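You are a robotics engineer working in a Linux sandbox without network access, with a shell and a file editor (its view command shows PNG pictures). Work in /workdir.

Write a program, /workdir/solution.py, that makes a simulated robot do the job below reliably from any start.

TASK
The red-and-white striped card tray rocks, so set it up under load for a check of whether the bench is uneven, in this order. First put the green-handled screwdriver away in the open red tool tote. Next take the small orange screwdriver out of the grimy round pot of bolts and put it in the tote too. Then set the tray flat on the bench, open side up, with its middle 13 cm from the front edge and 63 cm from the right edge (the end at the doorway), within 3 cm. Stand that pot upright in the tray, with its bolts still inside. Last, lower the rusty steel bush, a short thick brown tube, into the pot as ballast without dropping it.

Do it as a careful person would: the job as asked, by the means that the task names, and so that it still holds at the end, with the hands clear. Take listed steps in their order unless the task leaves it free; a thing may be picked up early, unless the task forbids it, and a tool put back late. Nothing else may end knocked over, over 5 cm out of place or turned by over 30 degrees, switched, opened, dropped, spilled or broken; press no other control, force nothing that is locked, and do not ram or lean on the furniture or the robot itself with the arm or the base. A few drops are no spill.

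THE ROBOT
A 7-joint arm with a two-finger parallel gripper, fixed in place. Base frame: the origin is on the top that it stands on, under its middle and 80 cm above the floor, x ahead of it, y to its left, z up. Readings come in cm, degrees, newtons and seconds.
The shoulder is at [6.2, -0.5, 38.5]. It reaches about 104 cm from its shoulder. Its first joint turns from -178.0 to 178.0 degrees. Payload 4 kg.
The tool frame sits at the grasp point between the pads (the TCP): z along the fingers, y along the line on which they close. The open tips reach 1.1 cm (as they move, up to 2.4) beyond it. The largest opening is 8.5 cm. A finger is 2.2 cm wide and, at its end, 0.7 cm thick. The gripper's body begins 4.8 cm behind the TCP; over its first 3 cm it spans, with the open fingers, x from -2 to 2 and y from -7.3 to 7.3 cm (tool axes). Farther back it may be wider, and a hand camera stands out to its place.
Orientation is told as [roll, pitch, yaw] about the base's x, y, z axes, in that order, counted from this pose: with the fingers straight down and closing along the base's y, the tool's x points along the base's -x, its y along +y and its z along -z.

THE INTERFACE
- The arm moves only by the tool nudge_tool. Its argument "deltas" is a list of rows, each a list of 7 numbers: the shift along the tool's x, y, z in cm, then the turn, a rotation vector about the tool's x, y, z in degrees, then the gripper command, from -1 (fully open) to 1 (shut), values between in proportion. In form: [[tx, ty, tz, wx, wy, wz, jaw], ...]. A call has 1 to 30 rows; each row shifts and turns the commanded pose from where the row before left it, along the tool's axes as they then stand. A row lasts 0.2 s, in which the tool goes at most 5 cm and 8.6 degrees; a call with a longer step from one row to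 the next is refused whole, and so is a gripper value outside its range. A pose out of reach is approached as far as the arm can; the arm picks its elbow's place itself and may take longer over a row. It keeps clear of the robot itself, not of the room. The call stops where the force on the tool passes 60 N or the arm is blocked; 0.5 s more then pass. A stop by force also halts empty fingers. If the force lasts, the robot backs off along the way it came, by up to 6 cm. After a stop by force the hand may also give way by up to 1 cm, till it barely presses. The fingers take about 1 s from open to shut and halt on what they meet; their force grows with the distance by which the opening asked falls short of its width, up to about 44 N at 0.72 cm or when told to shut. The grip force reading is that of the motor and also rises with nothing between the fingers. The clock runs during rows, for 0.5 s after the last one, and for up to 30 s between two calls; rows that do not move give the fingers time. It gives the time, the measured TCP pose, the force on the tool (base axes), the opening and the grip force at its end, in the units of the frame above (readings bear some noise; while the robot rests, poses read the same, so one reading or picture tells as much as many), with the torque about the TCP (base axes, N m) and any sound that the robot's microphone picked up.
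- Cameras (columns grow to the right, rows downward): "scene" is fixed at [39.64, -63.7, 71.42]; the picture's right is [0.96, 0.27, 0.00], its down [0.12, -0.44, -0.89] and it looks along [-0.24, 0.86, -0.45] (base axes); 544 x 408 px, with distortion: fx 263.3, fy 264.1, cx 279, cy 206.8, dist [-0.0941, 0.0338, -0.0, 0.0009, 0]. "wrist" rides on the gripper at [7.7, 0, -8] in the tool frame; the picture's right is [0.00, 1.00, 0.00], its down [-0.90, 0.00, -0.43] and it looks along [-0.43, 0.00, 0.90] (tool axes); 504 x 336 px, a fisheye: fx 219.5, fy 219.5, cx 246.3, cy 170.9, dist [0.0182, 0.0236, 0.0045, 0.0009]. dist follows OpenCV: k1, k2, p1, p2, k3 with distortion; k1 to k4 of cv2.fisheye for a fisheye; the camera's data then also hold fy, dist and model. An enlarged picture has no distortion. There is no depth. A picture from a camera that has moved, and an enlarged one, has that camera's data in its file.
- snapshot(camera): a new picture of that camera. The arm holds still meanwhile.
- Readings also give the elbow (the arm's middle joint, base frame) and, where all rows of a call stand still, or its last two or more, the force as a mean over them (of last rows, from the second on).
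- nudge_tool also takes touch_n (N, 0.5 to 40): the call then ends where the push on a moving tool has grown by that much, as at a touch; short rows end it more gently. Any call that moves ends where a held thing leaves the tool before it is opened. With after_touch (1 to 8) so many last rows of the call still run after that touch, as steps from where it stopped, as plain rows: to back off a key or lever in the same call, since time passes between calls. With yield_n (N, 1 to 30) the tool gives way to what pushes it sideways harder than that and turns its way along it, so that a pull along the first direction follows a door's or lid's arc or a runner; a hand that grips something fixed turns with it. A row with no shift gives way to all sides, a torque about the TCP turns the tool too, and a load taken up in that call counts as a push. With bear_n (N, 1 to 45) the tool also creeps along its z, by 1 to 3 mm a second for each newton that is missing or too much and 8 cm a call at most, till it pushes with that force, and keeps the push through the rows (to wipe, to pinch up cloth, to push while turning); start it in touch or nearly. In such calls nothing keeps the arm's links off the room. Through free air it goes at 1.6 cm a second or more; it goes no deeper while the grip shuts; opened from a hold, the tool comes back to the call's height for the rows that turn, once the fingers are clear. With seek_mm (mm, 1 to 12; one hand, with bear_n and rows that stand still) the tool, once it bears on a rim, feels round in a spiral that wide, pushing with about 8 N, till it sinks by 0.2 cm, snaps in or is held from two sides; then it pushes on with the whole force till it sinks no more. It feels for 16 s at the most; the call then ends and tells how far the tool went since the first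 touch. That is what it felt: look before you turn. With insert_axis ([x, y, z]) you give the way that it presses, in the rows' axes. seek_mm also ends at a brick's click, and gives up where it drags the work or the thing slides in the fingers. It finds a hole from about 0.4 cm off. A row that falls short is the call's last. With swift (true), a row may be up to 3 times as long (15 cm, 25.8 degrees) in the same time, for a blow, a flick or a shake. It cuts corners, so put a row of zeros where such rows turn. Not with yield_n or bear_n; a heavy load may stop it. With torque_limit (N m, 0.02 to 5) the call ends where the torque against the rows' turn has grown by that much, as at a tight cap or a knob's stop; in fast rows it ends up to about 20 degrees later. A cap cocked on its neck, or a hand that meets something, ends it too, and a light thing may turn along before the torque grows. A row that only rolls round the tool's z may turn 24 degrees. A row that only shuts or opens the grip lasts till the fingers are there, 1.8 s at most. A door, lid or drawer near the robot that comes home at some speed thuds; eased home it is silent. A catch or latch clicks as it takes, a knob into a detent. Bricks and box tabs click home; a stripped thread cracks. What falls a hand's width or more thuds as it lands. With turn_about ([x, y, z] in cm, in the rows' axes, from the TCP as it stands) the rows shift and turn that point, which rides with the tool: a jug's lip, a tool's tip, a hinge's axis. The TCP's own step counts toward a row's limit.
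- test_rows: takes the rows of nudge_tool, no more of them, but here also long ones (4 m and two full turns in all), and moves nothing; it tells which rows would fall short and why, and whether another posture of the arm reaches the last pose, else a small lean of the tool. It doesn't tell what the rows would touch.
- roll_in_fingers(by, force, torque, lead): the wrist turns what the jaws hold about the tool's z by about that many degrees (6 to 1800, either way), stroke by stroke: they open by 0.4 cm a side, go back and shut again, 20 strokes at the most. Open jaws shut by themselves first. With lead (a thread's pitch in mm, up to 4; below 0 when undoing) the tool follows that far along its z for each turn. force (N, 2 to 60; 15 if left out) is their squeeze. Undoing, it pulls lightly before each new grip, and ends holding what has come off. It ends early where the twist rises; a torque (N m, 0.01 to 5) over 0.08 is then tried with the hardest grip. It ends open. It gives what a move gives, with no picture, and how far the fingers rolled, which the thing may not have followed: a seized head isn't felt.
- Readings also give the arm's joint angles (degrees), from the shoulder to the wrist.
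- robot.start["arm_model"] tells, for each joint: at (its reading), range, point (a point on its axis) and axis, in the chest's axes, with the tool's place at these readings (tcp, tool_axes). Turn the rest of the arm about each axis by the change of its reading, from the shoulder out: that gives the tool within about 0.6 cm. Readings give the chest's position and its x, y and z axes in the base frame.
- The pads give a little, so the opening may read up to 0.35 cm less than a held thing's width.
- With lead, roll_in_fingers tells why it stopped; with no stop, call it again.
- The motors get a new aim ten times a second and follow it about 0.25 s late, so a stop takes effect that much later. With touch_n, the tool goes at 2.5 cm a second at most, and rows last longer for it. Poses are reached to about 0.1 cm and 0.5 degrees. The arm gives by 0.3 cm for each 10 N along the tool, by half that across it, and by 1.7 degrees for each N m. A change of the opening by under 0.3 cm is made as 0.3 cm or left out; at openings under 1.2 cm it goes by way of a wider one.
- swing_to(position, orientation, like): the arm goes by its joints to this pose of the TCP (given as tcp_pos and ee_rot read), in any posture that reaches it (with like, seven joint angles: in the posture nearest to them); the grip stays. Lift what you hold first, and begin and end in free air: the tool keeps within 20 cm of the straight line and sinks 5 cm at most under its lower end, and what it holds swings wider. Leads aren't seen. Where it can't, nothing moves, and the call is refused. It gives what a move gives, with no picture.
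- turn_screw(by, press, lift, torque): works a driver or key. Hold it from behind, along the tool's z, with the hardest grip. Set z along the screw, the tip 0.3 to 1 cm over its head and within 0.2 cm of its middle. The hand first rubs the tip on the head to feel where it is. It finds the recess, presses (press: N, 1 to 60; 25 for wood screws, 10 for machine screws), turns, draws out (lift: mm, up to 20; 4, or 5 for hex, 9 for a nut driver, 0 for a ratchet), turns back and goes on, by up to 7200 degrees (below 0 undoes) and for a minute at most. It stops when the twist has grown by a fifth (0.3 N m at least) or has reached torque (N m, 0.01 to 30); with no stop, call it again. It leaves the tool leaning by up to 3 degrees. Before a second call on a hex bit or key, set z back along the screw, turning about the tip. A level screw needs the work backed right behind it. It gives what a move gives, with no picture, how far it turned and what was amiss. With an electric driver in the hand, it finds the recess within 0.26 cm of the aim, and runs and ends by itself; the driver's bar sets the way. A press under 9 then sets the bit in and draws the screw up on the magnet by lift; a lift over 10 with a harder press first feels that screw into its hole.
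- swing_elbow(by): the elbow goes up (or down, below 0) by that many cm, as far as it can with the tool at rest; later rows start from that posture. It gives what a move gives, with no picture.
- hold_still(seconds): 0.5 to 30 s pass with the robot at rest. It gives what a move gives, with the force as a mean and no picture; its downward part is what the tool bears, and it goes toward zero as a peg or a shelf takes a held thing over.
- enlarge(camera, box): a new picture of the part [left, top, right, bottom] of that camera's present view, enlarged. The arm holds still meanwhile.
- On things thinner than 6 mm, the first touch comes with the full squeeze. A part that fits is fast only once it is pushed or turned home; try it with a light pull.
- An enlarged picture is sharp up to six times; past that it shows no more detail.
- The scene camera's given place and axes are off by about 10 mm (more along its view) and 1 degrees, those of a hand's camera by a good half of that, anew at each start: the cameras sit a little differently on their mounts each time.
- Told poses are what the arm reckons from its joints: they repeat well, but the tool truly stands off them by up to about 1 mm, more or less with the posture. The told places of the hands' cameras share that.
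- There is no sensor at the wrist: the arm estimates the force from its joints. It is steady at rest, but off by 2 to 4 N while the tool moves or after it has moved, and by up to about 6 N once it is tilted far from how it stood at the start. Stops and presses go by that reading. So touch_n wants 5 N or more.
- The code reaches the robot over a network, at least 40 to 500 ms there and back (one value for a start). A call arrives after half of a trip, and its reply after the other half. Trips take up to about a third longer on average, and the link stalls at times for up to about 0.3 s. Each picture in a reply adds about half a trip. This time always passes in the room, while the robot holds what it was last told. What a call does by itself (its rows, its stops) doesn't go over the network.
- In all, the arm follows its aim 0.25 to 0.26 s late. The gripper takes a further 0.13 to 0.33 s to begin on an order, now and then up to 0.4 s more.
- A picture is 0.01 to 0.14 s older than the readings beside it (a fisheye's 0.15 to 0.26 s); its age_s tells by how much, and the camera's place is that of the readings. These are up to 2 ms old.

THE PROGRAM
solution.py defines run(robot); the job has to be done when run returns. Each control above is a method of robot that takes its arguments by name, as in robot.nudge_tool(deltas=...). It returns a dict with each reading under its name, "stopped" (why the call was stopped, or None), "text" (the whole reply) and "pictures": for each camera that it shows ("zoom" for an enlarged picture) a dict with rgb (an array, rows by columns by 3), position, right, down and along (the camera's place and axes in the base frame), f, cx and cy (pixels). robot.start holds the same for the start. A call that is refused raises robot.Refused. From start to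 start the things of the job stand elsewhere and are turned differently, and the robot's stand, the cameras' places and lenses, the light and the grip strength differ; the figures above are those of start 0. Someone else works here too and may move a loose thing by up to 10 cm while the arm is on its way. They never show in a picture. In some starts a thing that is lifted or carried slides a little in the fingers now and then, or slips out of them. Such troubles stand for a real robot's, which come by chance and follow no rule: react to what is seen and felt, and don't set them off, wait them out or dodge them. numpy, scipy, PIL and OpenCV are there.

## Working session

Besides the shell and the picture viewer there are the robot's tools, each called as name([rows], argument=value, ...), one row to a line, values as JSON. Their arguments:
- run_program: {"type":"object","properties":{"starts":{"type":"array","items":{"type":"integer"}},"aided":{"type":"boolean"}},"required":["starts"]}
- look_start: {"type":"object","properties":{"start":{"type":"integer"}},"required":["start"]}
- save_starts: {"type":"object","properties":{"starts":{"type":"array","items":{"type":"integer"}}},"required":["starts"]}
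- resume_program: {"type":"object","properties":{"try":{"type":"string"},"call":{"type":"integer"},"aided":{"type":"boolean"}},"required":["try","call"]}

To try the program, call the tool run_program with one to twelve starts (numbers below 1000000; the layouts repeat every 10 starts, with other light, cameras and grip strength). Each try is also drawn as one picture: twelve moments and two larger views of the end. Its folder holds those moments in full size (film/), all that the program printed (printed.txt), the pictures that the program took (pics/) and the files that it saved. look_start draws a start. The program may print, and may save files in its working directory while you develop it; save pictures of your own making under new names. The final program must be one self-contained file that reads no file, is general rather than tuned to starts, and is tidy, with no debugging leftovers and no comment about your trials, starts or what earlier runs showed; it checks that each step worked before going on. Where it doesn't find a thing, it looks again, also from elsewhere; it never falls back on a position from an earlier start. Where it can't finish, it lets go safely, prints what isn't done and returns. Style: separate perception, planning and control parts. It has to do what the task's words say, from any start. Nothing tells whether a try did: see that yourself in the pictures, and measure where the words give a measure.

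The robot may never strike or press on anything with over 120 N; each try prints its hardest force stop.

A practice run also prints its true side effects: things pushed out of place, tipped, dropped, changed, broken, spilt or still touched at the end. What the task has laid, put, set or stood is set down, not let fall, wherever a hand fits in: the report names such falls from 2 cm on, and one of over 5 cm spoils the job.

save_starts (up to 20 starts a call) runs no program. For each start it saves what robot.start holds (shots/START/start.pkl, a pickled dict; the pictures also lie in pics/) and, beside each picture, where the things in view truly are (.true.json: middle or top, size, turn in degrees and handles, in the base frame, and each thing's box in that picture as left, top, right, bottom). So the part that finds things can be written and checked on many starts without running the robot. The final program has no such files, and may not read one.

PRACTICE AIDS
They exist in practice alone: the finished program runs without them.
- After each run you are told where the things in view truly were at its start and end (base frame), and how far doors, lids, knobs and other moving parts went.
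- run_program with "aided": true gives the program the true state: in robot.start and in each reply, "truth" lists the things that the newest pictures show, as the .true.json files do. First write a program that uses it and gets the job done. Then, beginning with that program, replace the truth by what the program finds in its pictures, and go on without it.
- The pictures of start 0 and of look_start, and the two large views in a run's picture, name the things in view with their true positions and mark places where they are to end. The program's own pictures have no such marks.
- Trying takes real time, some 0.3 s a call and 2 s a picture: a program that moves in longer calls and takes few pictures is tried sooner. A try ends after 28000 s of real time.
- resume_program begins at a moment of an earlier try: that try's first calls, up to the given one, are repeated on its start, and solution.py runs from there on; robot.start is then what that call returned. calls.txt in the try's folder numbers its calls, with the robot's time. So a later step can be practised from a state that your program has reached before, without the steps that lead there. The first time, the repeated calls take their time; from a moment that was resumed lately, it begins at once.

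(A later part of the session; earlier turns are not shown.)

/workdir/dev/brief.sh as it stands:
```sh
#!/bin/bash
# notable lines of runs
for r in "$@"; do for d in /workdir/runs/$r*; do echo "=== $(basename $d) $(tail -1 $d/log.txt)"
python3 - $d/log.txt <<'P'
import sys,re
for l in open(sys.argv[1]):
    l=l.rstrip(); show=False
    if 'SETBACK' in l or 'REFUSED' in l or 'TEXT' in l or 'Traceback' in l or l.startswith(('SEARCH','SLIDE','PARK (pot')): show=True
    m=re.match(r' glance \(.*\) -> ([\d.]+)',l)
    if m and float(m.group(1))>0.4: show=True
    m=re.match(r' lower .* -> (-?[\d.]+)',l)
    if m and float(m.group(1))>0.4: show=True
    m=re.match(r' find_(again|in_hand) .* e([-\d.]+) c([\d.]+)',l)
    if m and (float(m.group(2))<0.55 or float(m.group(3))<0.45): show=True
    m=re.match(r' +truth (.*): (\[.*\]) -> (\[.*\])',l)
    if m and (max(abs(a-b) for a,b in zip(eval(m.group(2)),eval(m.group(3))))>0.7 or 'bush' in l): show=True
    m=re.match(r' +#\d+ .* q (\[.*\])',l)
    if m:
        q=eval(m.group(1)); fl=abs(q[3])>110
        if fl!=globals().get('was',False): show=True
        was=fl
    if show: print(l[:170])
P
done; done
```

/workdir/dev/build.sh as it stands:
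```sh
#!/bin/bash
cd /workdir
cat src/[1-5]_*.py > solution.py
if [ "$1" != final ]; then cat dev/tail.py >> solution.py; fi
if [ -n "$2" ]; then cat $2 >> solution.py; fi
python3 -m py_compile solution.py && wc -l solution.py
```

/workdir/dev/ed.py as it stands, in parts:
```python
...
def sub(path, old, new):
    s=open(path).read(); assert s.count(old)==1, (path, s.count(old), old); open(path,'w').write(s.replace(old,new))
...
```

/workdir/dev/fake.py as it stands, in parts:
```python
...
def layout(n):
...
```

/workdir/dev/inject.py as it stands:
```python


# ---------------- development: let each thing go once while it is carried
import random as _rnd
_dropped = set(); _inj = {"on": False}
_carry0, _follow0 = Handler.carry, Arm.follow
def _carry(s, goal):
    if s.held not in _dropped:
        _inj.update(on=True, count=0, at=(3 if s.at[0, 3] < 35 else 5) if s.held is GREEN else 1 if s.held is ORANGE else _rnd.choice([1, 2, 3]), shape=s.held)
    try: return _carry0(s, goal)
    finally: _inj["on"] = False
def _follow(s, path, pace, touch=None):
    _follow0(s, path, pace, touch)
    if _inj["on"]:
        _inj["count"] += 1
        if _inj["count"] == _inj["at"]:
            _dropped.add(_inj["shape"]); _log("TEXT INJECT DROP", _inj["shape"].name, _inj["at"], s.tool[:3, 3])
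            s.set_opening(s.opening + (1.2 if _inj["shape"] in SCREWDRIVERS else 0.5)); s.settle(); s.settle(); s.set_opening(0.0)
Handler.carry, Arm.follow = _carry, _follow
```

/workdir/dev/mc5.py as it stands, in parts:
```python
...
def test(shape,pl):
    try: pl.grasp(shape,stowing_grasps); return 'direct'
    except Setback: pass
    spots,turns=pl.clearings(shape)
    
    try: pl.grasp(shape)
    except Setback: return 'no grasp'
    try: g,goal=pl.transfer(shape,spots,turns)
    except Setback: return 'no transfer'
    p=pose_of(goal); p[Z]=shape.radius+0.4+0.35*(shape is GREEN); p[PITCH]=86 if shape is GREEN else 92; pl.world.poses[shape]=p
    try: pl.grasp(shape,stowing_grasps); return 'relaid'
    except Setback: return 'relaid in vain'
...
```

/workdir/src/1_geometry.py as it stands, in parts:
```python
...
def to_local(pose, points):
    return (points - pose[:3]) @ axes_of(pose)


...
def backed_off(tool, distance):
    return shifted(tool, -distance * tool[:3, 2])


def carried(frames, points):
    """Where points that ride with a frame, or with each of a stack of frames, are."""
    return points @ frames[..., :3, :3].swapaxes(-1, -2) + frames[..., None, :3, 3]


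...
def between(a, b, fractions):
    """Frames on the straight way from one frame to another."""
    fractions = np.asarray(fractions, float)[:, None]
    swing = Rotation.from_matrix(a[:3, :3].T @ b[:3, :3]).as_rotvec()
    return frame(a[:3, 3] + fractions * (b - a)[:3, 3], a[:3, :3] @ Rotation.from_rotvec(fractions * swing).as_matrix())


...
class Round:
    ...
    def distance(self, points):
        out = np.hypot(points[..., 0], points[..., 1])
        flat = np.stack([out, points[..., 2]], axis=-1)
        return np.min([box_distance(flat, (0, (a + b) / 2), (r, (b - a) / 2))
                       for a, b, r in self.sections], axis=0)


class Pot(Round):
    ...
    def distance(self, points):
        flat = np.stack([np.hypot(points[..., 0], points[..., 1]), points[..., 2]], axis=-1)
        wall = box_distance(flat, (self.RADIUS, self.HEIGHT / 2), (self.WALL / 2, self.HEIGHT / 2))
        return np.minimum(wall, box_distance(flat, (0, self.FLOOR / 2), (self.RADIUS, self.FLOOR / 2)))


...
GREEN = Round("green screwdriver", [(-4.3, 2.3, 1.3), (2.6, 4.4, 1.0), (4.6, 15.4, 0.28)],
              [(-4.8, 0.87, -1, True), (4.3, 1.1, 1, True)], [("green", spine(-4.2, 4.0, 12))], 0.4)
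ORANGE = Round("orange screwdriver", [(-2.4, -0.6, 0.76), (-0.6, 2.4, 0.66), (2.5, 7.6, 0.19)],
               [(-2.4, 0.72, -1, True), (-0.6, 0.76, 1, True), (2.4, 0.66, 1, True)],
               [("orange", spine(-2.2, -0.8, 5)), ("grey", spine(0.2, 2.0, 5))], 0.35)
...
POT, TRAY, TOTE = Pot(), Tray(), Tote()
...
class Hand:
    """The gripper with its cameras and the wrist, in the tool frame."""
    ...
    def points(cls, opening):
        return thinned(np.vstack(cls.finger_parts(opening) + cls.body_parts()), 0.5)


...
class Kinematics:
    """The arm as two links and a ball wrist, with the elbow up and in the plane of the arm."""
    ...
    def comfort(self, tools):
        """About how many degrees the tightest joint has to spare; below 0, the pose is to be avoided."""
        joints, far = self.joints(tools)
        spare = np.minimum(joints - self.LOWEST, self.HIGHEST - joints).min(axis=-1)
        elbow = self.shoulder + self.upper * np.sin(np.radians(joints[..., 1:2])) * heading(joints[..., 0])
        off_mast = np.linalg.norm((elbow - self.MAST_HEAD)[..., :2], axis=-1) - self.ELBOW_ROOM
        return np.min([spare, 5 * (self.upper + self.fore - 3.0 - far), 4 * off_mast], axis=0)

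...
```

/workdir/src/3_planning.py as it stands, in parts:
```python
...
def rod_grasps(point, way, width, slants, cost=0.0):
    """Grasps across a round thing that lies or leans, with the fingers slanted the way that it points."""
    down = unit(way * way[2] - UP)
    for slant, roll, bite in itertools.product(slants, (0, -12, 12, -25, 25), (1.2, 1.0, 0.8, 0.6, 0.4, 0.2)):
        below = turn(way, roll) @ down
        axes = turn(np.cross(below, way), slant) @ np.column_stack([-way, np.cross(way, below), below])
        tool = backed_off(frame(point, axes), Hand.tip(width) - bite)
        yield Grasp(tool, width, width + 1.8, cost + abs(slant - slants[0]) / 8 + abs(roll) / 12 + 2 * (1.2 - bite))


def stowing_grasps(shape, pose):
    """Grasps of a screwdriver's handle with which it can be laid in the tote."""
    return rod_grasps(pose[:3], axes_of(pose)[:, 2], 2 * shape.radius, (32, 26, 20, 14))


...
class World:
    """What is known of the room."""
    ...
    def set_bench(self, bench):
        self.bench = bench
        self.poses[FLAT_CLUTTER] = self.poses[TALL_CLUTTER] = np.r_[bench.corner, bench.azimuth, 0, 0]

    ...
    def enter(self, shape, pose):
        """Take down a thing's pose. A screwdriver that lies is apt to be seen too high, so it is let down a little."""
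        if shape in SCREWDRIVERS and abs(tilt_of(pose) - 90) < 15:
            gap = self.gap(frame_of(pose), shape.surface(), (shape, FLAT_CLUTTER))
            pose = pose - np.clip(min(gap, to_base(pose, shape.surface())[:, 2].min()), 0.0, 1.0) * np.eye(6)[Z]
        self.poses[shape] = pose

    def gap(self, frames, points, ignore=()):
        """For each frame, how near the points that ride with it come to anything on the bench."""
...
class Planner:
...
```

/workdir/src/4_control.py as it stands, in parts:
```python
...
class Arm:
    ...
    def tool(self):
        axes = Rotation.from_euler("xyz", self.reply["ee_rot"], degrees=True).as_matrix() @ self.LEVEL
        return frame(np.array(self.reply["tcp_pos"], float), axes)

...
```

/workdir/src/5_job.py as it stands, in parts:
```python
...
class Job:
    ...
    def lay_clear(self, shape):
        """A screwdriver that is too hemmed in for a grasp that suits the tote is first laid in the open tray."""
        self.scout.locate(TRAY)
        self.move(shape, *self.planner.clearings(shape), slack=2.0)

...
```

```bash
cd /workdir; cat > dev/t1.py <<'E'
import sys
sys.argv=sys.argv[:1]
exec(open('/workdir/dev/fake.py').read())
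st,P,bench=layout(4); w=World(); w.set_bench(bench); w.poses.update(P); del w.poses[GREEN]
print(P)
w.enter(ORANGE,np.array([21.18,25.49,1.18,135.1,92.11,0]))
print(w.poses[ORANGE], to_local(P[TRAY],w.poses[ORANGE][:3]))
pl=Planner(Kinematics(st),w)
for g in stowing_grasps(ORANGE,w.poses[ORANGE]):
    line=between(g.tool,backed_off(g.tool,9),[0,.15,.3,.6,1])
    if g.cost<6 and abs(g.tool[2,1])<0.05:
        print(g.tool[:3,3],g.tool[:3,2],round(g.cost,2),'comfort',pl.kinematics.comfort(line).min().round(1),'low',carried(g.tool,Hand.points(g.opening))[:,2].min().round(2),{s.name if hasattr(s,'name') else 'b':round(float(s.distance(to_local(p,carried(line,Hand.points(g.opening)))).min()),2) for s,p in w.poses.items()}, w.gap(g.tool,Hand.points(g.width),(ORANGE,)).round(2))
E
python3 dev/t1.py; cat dev/fake.py | head -70
```

```text
{<__main__.Round object at 0x7f0375d7f380>: array([ 18.6,  28.1,   2.1, 135. ,  86. ,   0. ]), <__main__.Round object at 0x7f03755d2ad0>: array([ 43.2,  38.4,   4.5,  -6. , 122.5,   0. ]), <__main__.Tray object at 0x7f0375d7f4d0>: array([ 21.9,  24.8,   0. , 135. ,   0. ,   0. ]), <__main__.Pot object at 0x7f0375d7ef90>: array([45.3, 38.2,  0. ,  0. ,  0. ,  0. ]), <__main__.Round object at 0x7f03755d2c10>: array([31.9, 33.7,  3.3,  0. ,  0. ,  0. ]), <__main__.Tote object at 0x7f0375d7f620>: array([61.5, 62.9,  0. , 45. ,  0. ,  0. ])}
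[ 21.2  25.5   1.1 135.1  92.1   0. ] [1.  0.  1.1]
[21.6 25.1  2.2] [-0.4  0.4 -0.9] 0.0 comfort -13.1 low -0.35 {'b': 20.45, 'orange screwdriver': 0.91, 'card tray': 0.02, 'pot of bolts': 14.48, 'steel bush': 5.37, 'tool tote': 28.09} 0.11
[21.7 25.   2.4] [-0.4  0.4 -0.9] 0.4 comfort -12.4 low -0.18 {'b': 20.55, 'orange screwdriver': 0.9, 'card tray': 0.07, 'pot of bolts': 14.48, 'steel bush': 5.44, 'tool tote': 28.09} 0.0
[21.8 24.9  2.6] [-0.4  0.4 -0.9] 0.8 comfort -11.7 low -0.0 {'b': 20.65, 'orange screwdriver': 0.9, 'card tray': 0.04, 'pot of bolts': 14.48, 'steel bush': 5.51, 'tool tote': 28.09} 0.13
[21.8 24.8  2.7] [-0.4  0.4 -0.9] 1.2 comfort -11.0 low 0.17 {'b': 20.75, 'orange screwdriver': 0.91, 'card tray': 0.14, 'pot of bolts': 14.48, 'steel bush': 5.59, 'tool tote': 28.09} 0.05
[21.9 24.8  2.9] [-0.4  0.4 -0.9] 1.6 comfort -10.3 low 0.34 {'b': 20.85, 'orange screwdriver': 0.91, 'card tray': 0.06, 'pot of bolts': 14.49, 'steel bush': 5.66, 'tool tote': 28.09} 0.15
[22.  24.7  3.1] [-0.4  0.4 -0.9] 2.0 comfort -9.6 low 0.52 {'b': 20.95, 'orange screwdriver': 0.9, 'card tray': 0.12, 'pot of bolts': 14.49, 'steel bush': 5.73, 'tool tote': 28.09} 0.03
[21.5 25.1  2.3] [-0.3  0.3 -0.9] 0.75 comfort -23.1 low -0.3 {'b': 20.5, 'orange screwdriver': 0.9, 'card tray': 0.01, 'pot of bolts': 14.63, 'steel bush': 5.33, 'tool tote': 27.96} 0.1
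[21.6 25.1  2.5] [-0.3  0.3 -0.9] 1.15 comfort -22.4 low -0.12 {'b': 20.58, 'orange screwdriver': 0.9, 'card tray': 0.08, 'pot of bolts': 14.64, 'steel bush': 5.4, 'tool tote': 27.95} 0.02
[21.7 25.   2.7] [-0.3  0.3 -0.9] 1.55 comfort -21.6 low 0.07 {'b': 20.66, 'orange screwdriver': 0.9, 'card tray': 0.04, 'pot of bolts': 14.65, 'steel bush': 5.47, 'tool tote': 27.95} 0.13
[21.7 25.   2.8] [-0.3  0.3 -0.9] 1.95 comfort -20.8 low 0.25 {'b': 20.74, 'orange screwdriver': 0.92, 'card tray': 0.15, 'pot of bolts': 14.66, 'steel bush': 5.55, 'tool tote': 27.94} 0.05
[21.8 24.9  3. ] [-0.3  0.3 -0.9] 2.35 comfort -20.0 low 0.43 {'b': 20.82, 'orange screwdriver': 0.9, 'card tray': 0.03, 'pot of bolts': 14.67, 'steel bush': 5.63, 'tool tote': 27.94} 0.06
[21.8 24.8  3.2] [-0.3  0.3 -0.9] 2.75 comfort -19.2 low 0.62 {'b': 20.9, 'orange screwdriver': 0.9, 'card tray': 0.22, 'pot of bolts': 14.68, 'steel bush': 5.69, 'tool tote': 27.94} 0.12
[21.5 25.2  2.3] [-0.2  0.2 -1. ] 1.5 comfort -34.3 low -0.23 {'b': 19.77, 'orange screwdriver': 0.9, 'card tray': 0.03, 'pot of bolts': 14.83, 'steel bush': 5.33, 'tool tote': 27.89} 0.02
[21.5 25.2  2.5] [-0.2  0.2 -1. ] 1.9 comfort -33.4 low -0.04 {'b': 19.84, 'orange screwdriver': 0.9, 'card tray': 0.01, 'pot of bolts': 14.84, 'steel bush': 5.4, 'tool tote': 27.89} 0.09
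[21.5 25.1  2.7] [-0.2  0.2 -1. ] 2.3 comfort -32.6 low 0.15 {'b': 19.9, 'orange screwdriver': 0.92, 'card tray': 0.03, 'pot of bolts': 14.86, 'steel bush': 5.47, 'tool tote': 27.88} 0.1
[21.6 25.1  2.9] [-0.2  0.2 -1. ] 2.7 comfort -31.6 low 0.34 {'b': 19.96, 'orange screwdriver': 0.91, 'card tray': 0.06, 'pot of bolts': 14.87, 'steel bush': 5.55, 'tool tote': 27.88} 0.06
[21.6 25.   3.1] [-0.2  0.2 -1. ] 3.1 comfort -30.7 low 0.53 {'b': 20.02, 'orange screwdriver': 0.9, 'card tray': 0.13, 'pot of bolts': 14.89, 'steel bush': 5.63, 'tool tote': 27.88} 0.03
[21.7 25.   3.3] [-0.2  0.2 -1. ] 3.5 comfort -29.8 low 0.72 {'b': 20.08, 'orange screwdriver': 0.92, 'card tray': 0.32, 'pot of bolts': 14.92, 'steel bush': 5.69, 'tool tote': 27.87} 0.22
[21.4 25.3  2.4] [-0.1  0.1 -1. ] 2.25 comfort -47.3 low -0.15 {'b': 18.65, 'orange screwdriver': 0.9, 'card tray': 0.1, 'pot of bolts': 15.06, 'steel bush': 5.37, 'tool tote': 27.88} 0.0
[21.4 25.3  2.6] [-0.1  0.1 -1. ] 2.65 comfort -46.3 low 0.05 {'b': 18.69, 'orange screwdriver': 0.91, 'card tray': 0.05, 'pot of bolts': 15.08, 'steel bush': 5.43, 'tool tote': 27.88} 0.0
[21.4 25.3  2.8] [-0.1  0.1 -1. ] 3.05 comfort -45.3 low 0.24 {'b': 18.74, 'orange screwdriver': 0.91, 'card tray': 0.01, 'pot of bolts': 15.1, 'steel bush': 5.51, 'tool tote': 27.88} 0.04
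[21.4 25.2  3. ] [-0.1  0.1 -1. ] 3.45 comfort -44.2 low 0.44 {'b': 18.78, 'orange screwdriver': 0.9, 'card tray': 0.04, 'pot of bolts': 15.13, 'steel bush': 5.59, 'tool tote': 27.87} 0.07
[21.5 25.2  3.2] [-0.1  0.1 -1. ] 3.85 comfort -43.1 low 0.63 {'b': 18.82, 'orange screwdriver': 0.91, 'card tray': 0.23, 'pot of bolts': 15.16, 'steel bush': 5.66, 'tool tote': 27.87} 0.13
[21.5 25.2  3.3] [-0.1  0.1 -1. ] 4.25 comfort -42.0 low 0.83 {'b': 18.86, 'orange screwdriver': 0.94, 'card tray': 0.43, 'pot of bolts': 15.19, 'steel bush': 5.73, 'tool tote': 27.87} 0.33
"""Kinematic dry run of the job with perfect perception."""
import sys,pickle,time,glob,os,json
os.chdir('/workdir')
exec(''.join(open(f).read() for f in sorted(glob.glob('src/[1-5]_*.py'))))
np.set_printoptions(suppress=True,precision=1,linewidth=200)
NAMES={"green screwdriver": GREEN, "small orange screwdriver": ORANGE, "striped card tray": TRAY, "grimy bolt pot": POT, "rusty steel bush": BUSH, "open red tool tote": TOTE}
def layout(n):
    st=pickle.load(open(f'shots/{n}/start.pkl','rb')); T={}
    for f in glob.glob(f'shots/{n}/**/*.true.json',recursive=True):
        d=json.load(open(f)); d=d if isinstance(d,list) else d.get('things',d)
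        for t in d: T.setdefault(t['name'],t)
    yaw=T['grimy bolt pot']['yaw']; P={}
    for name,sh in NAMES.items():
        c=np.array(T[name]['centre'],float); y=T[name]['yaw']
        if sh is GREEN: p=np.r_[c,y,86,0]; p[:3]=to_base(p,-5.45*UP)
        elif sh is ORANGE: p=np.r_[c,yaw-51,122.5,0]; p[:3]=to_base(p,-2.6*UP)
        elif sh is BUSH: p=np.r_[c,0,0,0]
        else: p=np.r_[c[:2],0,(yaw+wrap(y-yaw,180) if sh is TOTE else y if sh is TRAY else 0),0,0]
        P[sh]=p
    corner=turn(UP,yaw)@(105 if n%10==8 else 110,-12,0)
    return st,P,Bench(corner,yaw)
class Robot:
    class Refused(Exception): pass
    def __init__(s,st,P,verbose=False):
        s.start=st; s.P=P; s.K=Kinematics(st); s.w=8.5; s.held=None; s.n=0; s.pics=0; s.worst={}; s.verbose=verbose
        s.T=frame(60*heading(azimuth_of(P[TOTE]))+40*UP,fingers_down(azimuth_of(P[TOTE]))); s.start=dict(st,**s.reply()); s.hook=lambda:None
    def reply(s,stopped=None):
        return dict(tcp_pos=s.T[:3,3].copy(),ee_rot=Rotation.from_matrix(s.T[:3,:3]@Arm.LEVEL).as_euler('xyz',degrees=True),gripper_width=s.w,stopped=stopped,**{'joint angles':s.K.joints(s.T)[0]})
    def note(s,k,v):
        if v<s.worst.get(k,(99,))[0]: s.worst[k]=(round(float(v),2),s.n)
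    def nudge_tool(s,deltas,touch_n=None):
        s.n+=1; h=s.job.hand
        for d in deltas:
            assert np.linalg.norm(d[:3])<=5 and np.linalg.norm(d[3:6])<=8.6
            s.T=s.T@frame(np.array(d[:3]),Rotation.from_rotvec(d[3:6],degrees=True).as_matrix())
            w=(1-d[6])/2*8.5
            if w<0.01:
                if s.held is None and s.w>0.01:
                    sh=min((k for k in s.P if k is not TOTE),key=lambda k:abs(k.distance(to_local(s.P[k],carried(s.T,np.array([[0,0,1.0]]))))[0]+(0.5*k.radius if k in(GREEN,ORANGE,BUSH) else 0)))
                    if sh.distance(to_local(s.P[sh],carried(s.T,np.array([[0,0,1.0]]))))[0]<0.6:
                        s.held=sh; s.ih=np.linalg.inv(s.T)@frame_of(s.P[sh]); s.w=h.grasp.width
                        s.riders={k:np.linalg.inv(s.T)@frame_of(s.P[k]) for k in (POT,BUSH) if sh in (TRAY,POT) and k is not sh and sh.holds(s.P[sh],s.P[k])}
                    else: s.w=0
            else: s.held=None; s.w=w
            if s.held:
                s.P[s.held]=pose_of(s.T@s.ih)
                for k,f in s.riders.items(): s.P[k]=pose_of(s.T@f)
                low=carried(s.T@s.ih,s.held.surface())[:,2].min(); s.note('high-'+s.held.name[:5],(3 if s.held in (TRAY,POT) else 9 if s.held is BUSH else 16)-low)
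                floor={POT:0.4*Tray.holds(s.P[TRAY],s.P[POT]),BUSH:1.9*Pot.holds(s.P[POT],s.P[BUSH])}.get(s.held,0.0)
                if touch_n and low<floor-0.01 and (s.T[:3,:3]@d[:3])[2]<-0.05: return s.reply('touch')
            s.note('bend',s.K.joints(s.T)[0][5]-10); s.note('comfort',s.K.comfort(s.T)); s.note('q7',175-abs(s.K.joints(s.T)[0][6]))
            pts=carried(s.T,Hand.points(round(s.w,1))); s.note('bench',pts[:,2].min())
            for k,p in list(s.P.items())+[(STAND,np.zeros(6)),(TALL_CLUTTER,s.job.world.poses[TALL_CLUTTER] if s.job.world.bench else np.r_[999,999,0,0,0,0])]:
                if k is not s.held and not (s.w<0.01): s.note('hand-'+getattr(k,'name','fixed')[:5],k.distance(to_local(p,pts)).min())
        s.hook()
        return s.reply()
    def hold_still(s,seconds): s.n+=1; return s.reply()
    def swing_elbow(s,by): return s.reply()
class Dummy:
    def hide_behind(s,p): pass
def play(n,setup=None,verbose=False):
    st,P,bench=layout(n); R=Robot(st,P,verbose); job=R.job=Job(R); g=globals()
    def shoot(self,points): R.pics+=1; d=Dummy(); d.c=np.mean(points,axis=0); d.r=np.linalg.norm(points-d.c,axis=1).max(); return d
    Camera.shoot=shoot
    S=lambda sh:Sighting(frame_of(P[sh]),.9,.9,1)
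    g['find']=lambda sh,views,c,r: S(sh) if np.linalg.norm(P[sh][:2]-c[:2])<r and np.linalg.norm(P[sh][:2]-views[0].c[:2])<views[0].r+2 else None
    g['find_bolts']=lambda v,p: [np.r_[p[:3]+turn(UP,bench.azimuth)@(x,y,1.1),bench.azimuth,90,0] for x,y in ((.1,1.7),(-1.5,0),(-1,-1.8))]
    g['find_bush_in_pot']=lambda v,p: None
    g['find_again']=lambda sh,v,p,r: S(sh) if np.linalg.norm(P[sh][:2]-p[:2])<r else Sighting(frame_of(p),0,0,1)
    g['find_in_hand']=lambda sh,*a: S(sh)
```

```bash
cd /workdir; cat dev/ed.py; python3 - <<'E'
exec(open('/workdir/dev/ed.py').read())
sub(L,"(0, -12, 12, -25, 25), (1.2, 1.0, 0.8, 0.6, 0.4, 0.2)):","(0, -12, 12, -25, 25), np.linspace(1.2, 0.0, 7)):")
sub(J,"""        except Setback:
            return self.lay_clear(shape)
""","""        except Setback:
            self.lay_clear(shape)
            raise
""")
E
(time python3 dev/mc5.py) 2>&1 | tail -8
```

```text
G,P,L,C,J='/workdir/src/1_geometry.py','/workdir/src/2_perception.py','/workdir/src/3_planning.py','/workdir/src/4_control.py','/workdir/src/5_job.py'
def sub(path, old, new):
    s=open(path).read(); assert s.count(old)==1, (path, s.count(old), old); open(path,'w').write(s.replace(old,new))
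def between(path, a, b, new):
    s=open(path).read(); assert s.count(a)==1,(path,s.count(a),a); i=s.index(a); j=s.index(b,i+1) if b else len(s); open(path,'w').write(s[:i]+new+s[j:])
wall green screwdriver {'relaid': 17, 'no transfer': 2, 'direct': 1} 166s
pot orange screwdriver {'direct': 18, 'no transfer': 2} 9s
any green screwdriver {'no transfer': 1, 'relaid': 10, 'direct': 7, 'no grasp': 2} 49s
any orange screwdriver {'no grasp': 13, 'direct': 4, 'relaid': 2, 'no transfer': 1} 10s

real	3m54.438s
user	3m54.067s
sys	0m0.077s
```

```bash
cd /workdir; (for n in 0 4 7; do python3 dev/fake.py $n; done) 2>&1 | cut -c1-250; dev/build.sh dev dev/inject.py
```

```text
0 bush [-2.5  0.1  4.9] ok  calls 175 pics 47 11s {'bend': (-16.83, 114), 'comfort': (-5.49, 3), 'bench': (0.09, 37), 'hand-pot o': (0.1, 169), 'high-green': (-5.4, 29), 'high-orang': (-6.0, 60), 'high-pot o': (-0.3, 134)}
4 bush [-2.5  0.1  4.8] ok  calls 175 pics 47 12s {'bend': (-4.69, 114), 'comfort': (-0.3, 71), 'bench': (0.22, 71), 'hand-pot o': (0.1, 169), 'high-green': (-5.4, 25), 'high-orang': (-5.4, 63), 'high-pot o': (-0.3, 134)}
7 bush [-2.5  0.1  4.8] ok  calls 175 pics 47 11s {'bend': (-15.11, 113), 'comfort': (-4.71, 3), 'bench': (0.22, 71), 'hand-pot o': (0.07, 169), 'high-green': (-5.4, 25), 'high-orang': (-5.4, 63), 'high-pot o': (-0.3, 134)}
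2054 solution.py
```

run_program(starts=[4,14], aided=true)

```text
start 4: the program ran to its end; ended at 730 s after 423 calls; force stops 0; side effects: none; picture: runs/031_start4/film.png
truly, at the start (base frame, cm): green screwdriver middle [14.8, 31.9, 2.5], turned 135.0 degrees; open red tool tote middle [61.5, 62.9, 9.0], turned 45.0 degrees; small orange screwdriver middle [45.4, 38.2, 3.1], turned 60.0 degrees; striped card tray middle [21.9, 24.8, 1.1], turned 135.0 degrees; bench front strip top [32.5, 33.9, 0.0], turned 45.0 degrees; grimy bolt pot middle [45.3, 38.2, 3.3], turned 45.0 degrees; striped card tray top [21.9, 24.8, 0.2], turned 135.0 degrees; rusty steel bush middle [31.9, 33.7, 3.3], turned 164.0 degrees; black knurled idle screw middle [30.0, 66.3, 11.2], turned -57.0 degrees; floral cloth middle [0.3, 45.3, 0.4], its own corners [[-1.2, 17.6, 0.1], [26.9, 48.1, 0.1], [2.6, 72.3, 0.1], [-26.3, 41.2, 0.1]], 84% lying open; black-lidded gas reducer middle [23.7, 70.7, 5.8], turned -57.0 degrees
truly, at the end (base frame, cm): green screwdriver middle [57.5, 59.0, 1.5], turned 111.0 degrees; open red tool tote middle [61.5, 62.9, 9.0], turned 45.0 degrees; striped card tray middle [32.0, 33.3, 1.0], turned 135.0 degrees; bench front strip top [32.5, 33.9, 0.0], turned 45.0 degrees; grimy bolt pot middle [32.1, 33.0, 3.7], turned 46.0 degrees; striped card tray top [32.0, 33.3, 0.2], turned 135.0 degrees; rusty steel bush middle [30.3, 31.5, 5.6], turned 158.0 degrees; dark bolt middle [30.8, 34.3, 1.6], turned 42.0 degrees; dark bolt middle [30.9, 31.9, 1.5], turned 49.0 degrees; dark bolt middle [32.4, 31.0, 1.6], turned 46.0 degrees; thread tape spool middle [31.5, 59.0, 1.3], turned 55.0 degrees; floral cloth middle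 [0.3, 45.3, 0.4], its own corners [[-1.2, 17.6, 0.1], [26.9, 48.1, 0.1], [2.6, 72.3, 0.1], [-26.3, 41.2, 0.1]], 84% lying open; black-lidded gas reducer middle [23.7, 70.7, 5.8], turned -57.0 degrees; teal solenoid coil middle [39.4, 67.0, 2.5], turned 10.0 degrees
Setback: the green screwdriver slipped out of the fingers
Setback: the orange screwdriver slipped out of the fingers
Setback: the card tray slipped out of the fingers
The job is done.

start 14: the program ran to its end; ended at 933 s after 483 calls; force stops 0; side effects: pot bolt tipped; picture: runs/031_start14/film.png
truly, at the start (base frame, cm): green screwdriver middle [14.8, 31.9, 2.5], turned 135.0 degrees; open red tool tote middle [61.5, 62.9, 9.0], turned 45.0 degrees; small orange screwdriver middle [45.4, 38.2, 3.1], turned 60.0 degrees; striped card tray middle [21.9, 24.8, 1.1], turned 135.0 degrees; bench front strip top [32.5, 33.9, 0.0], turned 45.0 degrees; grimy bolt pot middle [45.3, 38.2, 3.3], turned 45.0 degrees; striped card tray top [21.9, 24.8, 0.2], turned 135.0 degrees; rusty steel bush middle [31.9, 33.7, 3.3], turned 164.0 degrees
truly, at the end (base frame, cm): green screwdriver middle [60.2, 62.2, 1.5], turned 109.0 degrees; open red tool tote middle [61.5, 62.9, 9.0], turned 45.0 degrees; striped card tray middle [32.0, 33.4, 1.0], turned 135.0 degrees; bench front strip top [32.5, 33.9, 0.0], turned 45.0 degrees; grimy bolt pot middle [32.0, 33.5, 3.7], turned 45.0 degrees; striped card tray top [32.0, 33.4, 0.2], turned 135.0 degrees; rusty steel bush middle [33.7, 34.4, 4.4], turned -173.0 degrees; dark bolt middle [29.6, 33.4, 1.5], turned 46.0 degrees; dark bolt middle [30.3, 31.8, 1.6], turned 46.0 degrees; dark bolt middle [32.3, 30.7, 1.5], turned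 28.0 degrees; thread tape spool middle [31.5, 59.0, 1.3], turned 55.0 degrees; floral cloth middle [0.3, 45.3, 0.4], its own corners [[-1.2, 17.6, 0.1], [26.9, 48.1, 0.1], [2.6, 72.3, 0.1], [-26.3, 41.2, 0.1]], 84% lying open; black knurled idle screw middle [30.0, 66.3, 11.2], turned -57.0 degrees; black-lidded gas reducer middle [23.7, 70.7, 5.8], turned -57.0 degrees; teal solenoid coil middle [39.4, 67.0, 2.5], turned 10.0 degrees
Setback: the green screwdriver slipped out of the fingers
Setback: the orange screwdriver slipped out of the fingers
Setback: the steel bush isn't where it was
Setback: the card tray slipped out of the fingers
The job is done.
```

```bash
cd /workdir; dev/brief.sh 031_start14; grep -n "bolts\|bush_spots\|LOWER_BUSH\|PARK" runs/031_start14/log.txt | cut -c1-330
```

```text
=== 031_start14 real 1468 cpu 67
TEXT INJECT DROP green screwdriver 3 [20.04 28.16  9.13]
!! SETBACK in check_grip: the green screwdriver slipped out of the fingers
 find_again green screwdriver v[14] [ 18.31  27.72   2.31 122.68  77.58   0.  ] e0.13 c0.98 s1.00 ERR [ 0.14 -0.    1.08] tyaw 126.0 ttilt 30/78 0.2s
 find_again orange screwdriver v[20] [ 42.99  38.33   4.57  -6.04 122.9    0.  ] e0.52 c0.71 s1.00 ERR [-0.24 -0.1   0.06] tyaw 60.0 ttilt 58/123 0.1s
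TEXT INJECT DROP orange screwdriver 1 [42.99 38.25 16.37]
!! SETBACK in check_grip: the orange screwdriver slipped out of the fingers
SEARCH (orange screwdriver, [42.96 38.26  0.  ])
      truth rusty steel bush: [31.9, 33.7, 3.3] -> [35.0, 25.9, 3.3] yaw 150.0 tilt 0
 find_again steel bush v[39] [28.71 31.39  3.33  0.    0.    0.  ] e0.03 c0.78 s0.48 ERR [-6.29  5.49  0.03] tyaw 150.0 ttilt 0/0 0.1s
!! SETBACK in glance: the steel bush isn't where it was
TEXT INJECT DROP steel bush 3 [35.44 46.21  7.19]
TEXT INJECT DROP card tray 3 [34.37 39.27  4.43]
!! SETBACK in check_grip: the card tray slipped out of the fingers
TEXT INJECT DROP pot of bolts 3 [37.56 33.8   9.29]
 lower (F([33.05 34.03  4.2 ] z[0. 0. 1.])) -> 0.65 0.0s
      truth rusty steel bush: [33.1, 34.2, 4.7] -> [33.7, 34.4, 4.4] yaw -173.0 tilt 14
19: find_pot pot of bolts v[2, 3, 6] [45.27 38.05  0.11  0.    0.    0.  ] e0.78 c0.95 s1.00 ERR [-0.03 -0.15  0.11] tyaw 45.0 ttilt 0/0 1.6s
213: find_pot pot of bolts v[33, 34] None 0.0s
214:LOCATE (pot of bolts)
218: find_pot pot of bolts v[35, 36] [45.2  38.06  0.11  0.    0.    0.  ] e0.85 c0.99 s1.00 ERR [-0.   -0.14  0.11] tyaw 45.0 ttilt 0/0 0.8s
228:PARK (steel bush, [ 32.39  33.72   0.   135.06   0.     0.  ])
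248: find_pot pot of bolts v[40, 41] None 0.0s
249:LOCATE (pot of bolts)
252: find_pot pot of bolts v[42, 43] [45.21 38.12  0.08  0.    0.    0.  ] e0.87 c1.00 s1.00 ERR [ 0.01 -0.08  0.08] tyaw 45.0 ttilt 0/0 0.6s
266:PARK (steel bush, [ 32.39  33.72   0.   135.06   0.     0.  ])
310: find_pot pot of bolts v[53, 54] None 0.0s
311:LOCATE (pot of bolts)
314: find_pot pot of bolts v[55, 56] [45.22 38.11  0.1   0.    0.    0.  ] e0.86 c1.00 s1.00 ERR [ 0.02 -0.09  0.1 ] tyaw 45.0 ttilt 0/0 0.7s
352: find_pot pot of bolts v[61, 62] [45.17 38.11  0.19  0.    0.    0.  ] e0.85 c0.94 s1.00 ERR [-0.03 -0.09  0.19] tyaw 45.0 ttilt 0/0 0.3s
388: find_pot pot of bolts v[66, 67] [45.15 38.1   0.17  0.    0.    0.  ] e0.83 c0.94 s0.99 ERR [-0.05 -0.1   0.17] tyaw 45.0 ttilt 0/0 0.3s
391: transfer (pot of bolts) -> (Grasp([50.2  38.1   6.19] z[ 0.  0. -1.] x[ 0. -1.  0.] c0.0), F([32.45 33.75  0.4 ] z[0. 0. 1.])) 0.4s
392:TAKE_HOLD (pot of bolts, Grasp([50.2  38.1   6.19] z[ 0.  0. -1.] x[ 0. -1.  0.] c0.0))
398: find_again pot of bolts v[68] [45.15 38.06  0.17  0.    0.    0.  ] e0.80 c1.00 s0.86 ERR [-0.05 -0.14  0.17] tyaw 45.0 ttilt 0/0 0.2s
399: glance (pot of bolts) -> 0.04 0.2s
407: find_in_hand pot of bolts v[69] [45.4  38.22  2.94 -0.41 -1.82  0.3 ] e0.75 c1.00 s0.57 ERR [-0.41  0.01 -0.16] tyaw 45.0 ttilt 3/2 0.2s
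408: in_hand (pot of bolts) -> F([-0.14  4.86  6.54] z[ 0.    0.03 -1.  ]) 0.3s
411:TEXT INJECT DROP pot of bolts 3 [37.56 33.8   9.29]
416: find_in_hand pot of bolts v[70] [33.51 34.75  1.92 -0.96 -8.84  4.56] e0.63 c1.00 s0.57 ERR [-0.1   0.1   0.37] tyaw 45.0 ttilt 10/10 0.3s
417: in_hand (pot of bolts) -> F([-0.97  4.07  7.31] z[ 0.08  0.15 -0.99]) 0.3s
419: find_in_hand pot of bolts v[71] [33.47 34.76  4.27 -0.95 -8.7   4.49] e0.65 c1.00 s0.57 ERR [-0.13  0.11  0.32] tyaw 45.0 ttilt 10/10 0.2s
420: in_hand (pot of bolts) -> F([-0.98  4.08  7.29] z[ 0.08  0.15 -0.99]) 0.2s
424: find_in_hand pot of bolts v[72] [33.13 34.44  4.1  -1.3  -3.45  7.74] e0.87 c1.00 s0.62 ERR [ 0.02 -0.2   0.17] tyaw 45.0 ttilt 8/8 0.3s
425: in_hand (pot of bolts) -> F([-0.94  4.19  7.44] z[ 0.15  0.09 -0.98]) 0.3s
428: find_in_hand pot of bolts v[73] [32.3  33.69  3.53 -0.54  3.18  4.11] e0.89 c1.00 s0.61 ERR [ 0.08 -0.15  0.22] tyaw 45.0 ttilt 6/5 0.2s
429: in_hand (pot of bolts) -> F([-0.94  4.21  7.41] z[ 0.15  0.09 -0.98]) 0.2s
448: find_pot pot of bolts v[75, 76] [31.87 33.36  0.54  0.    0.    0.  ] e0.78 c0.90 s1.00 ERR [-0.03 -0.14  0.14] tyaw 46.0 ttilt 0/0 0.3s
450:LOWER_BUSH ()
451:LOCATE (pot of bolts)
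455: find_pot pot of bolts v[77, 78] [31.87 33.37  0.5   0.    0.    0.  ] e0.80 c0.90 s1.00 ERR [-0.03 -0.13  0.1 ] tyaw 46.0 ttilt 0/0 0.6s
479: find_again pot of bolts v[83] [31.83 33.33  0.5   0.    0.    0.  ] e0.87 c1.00 s0.62 ERR [-0.07 -0.17  0.1 ] tyaw 46.0 ttilt 0/0 0.1s
480: glance (pot of bolts) -> 0.06 0.1s
497: find_pot pot of bolts v[84, 85] [31.96 33.4   0.51  0.    0.    0.  ] e0.79 c0.69 s1.00 ERR [-0.04 -0.1   0.11] tyaw 45.0 ttilt 0/0 0.3s
```

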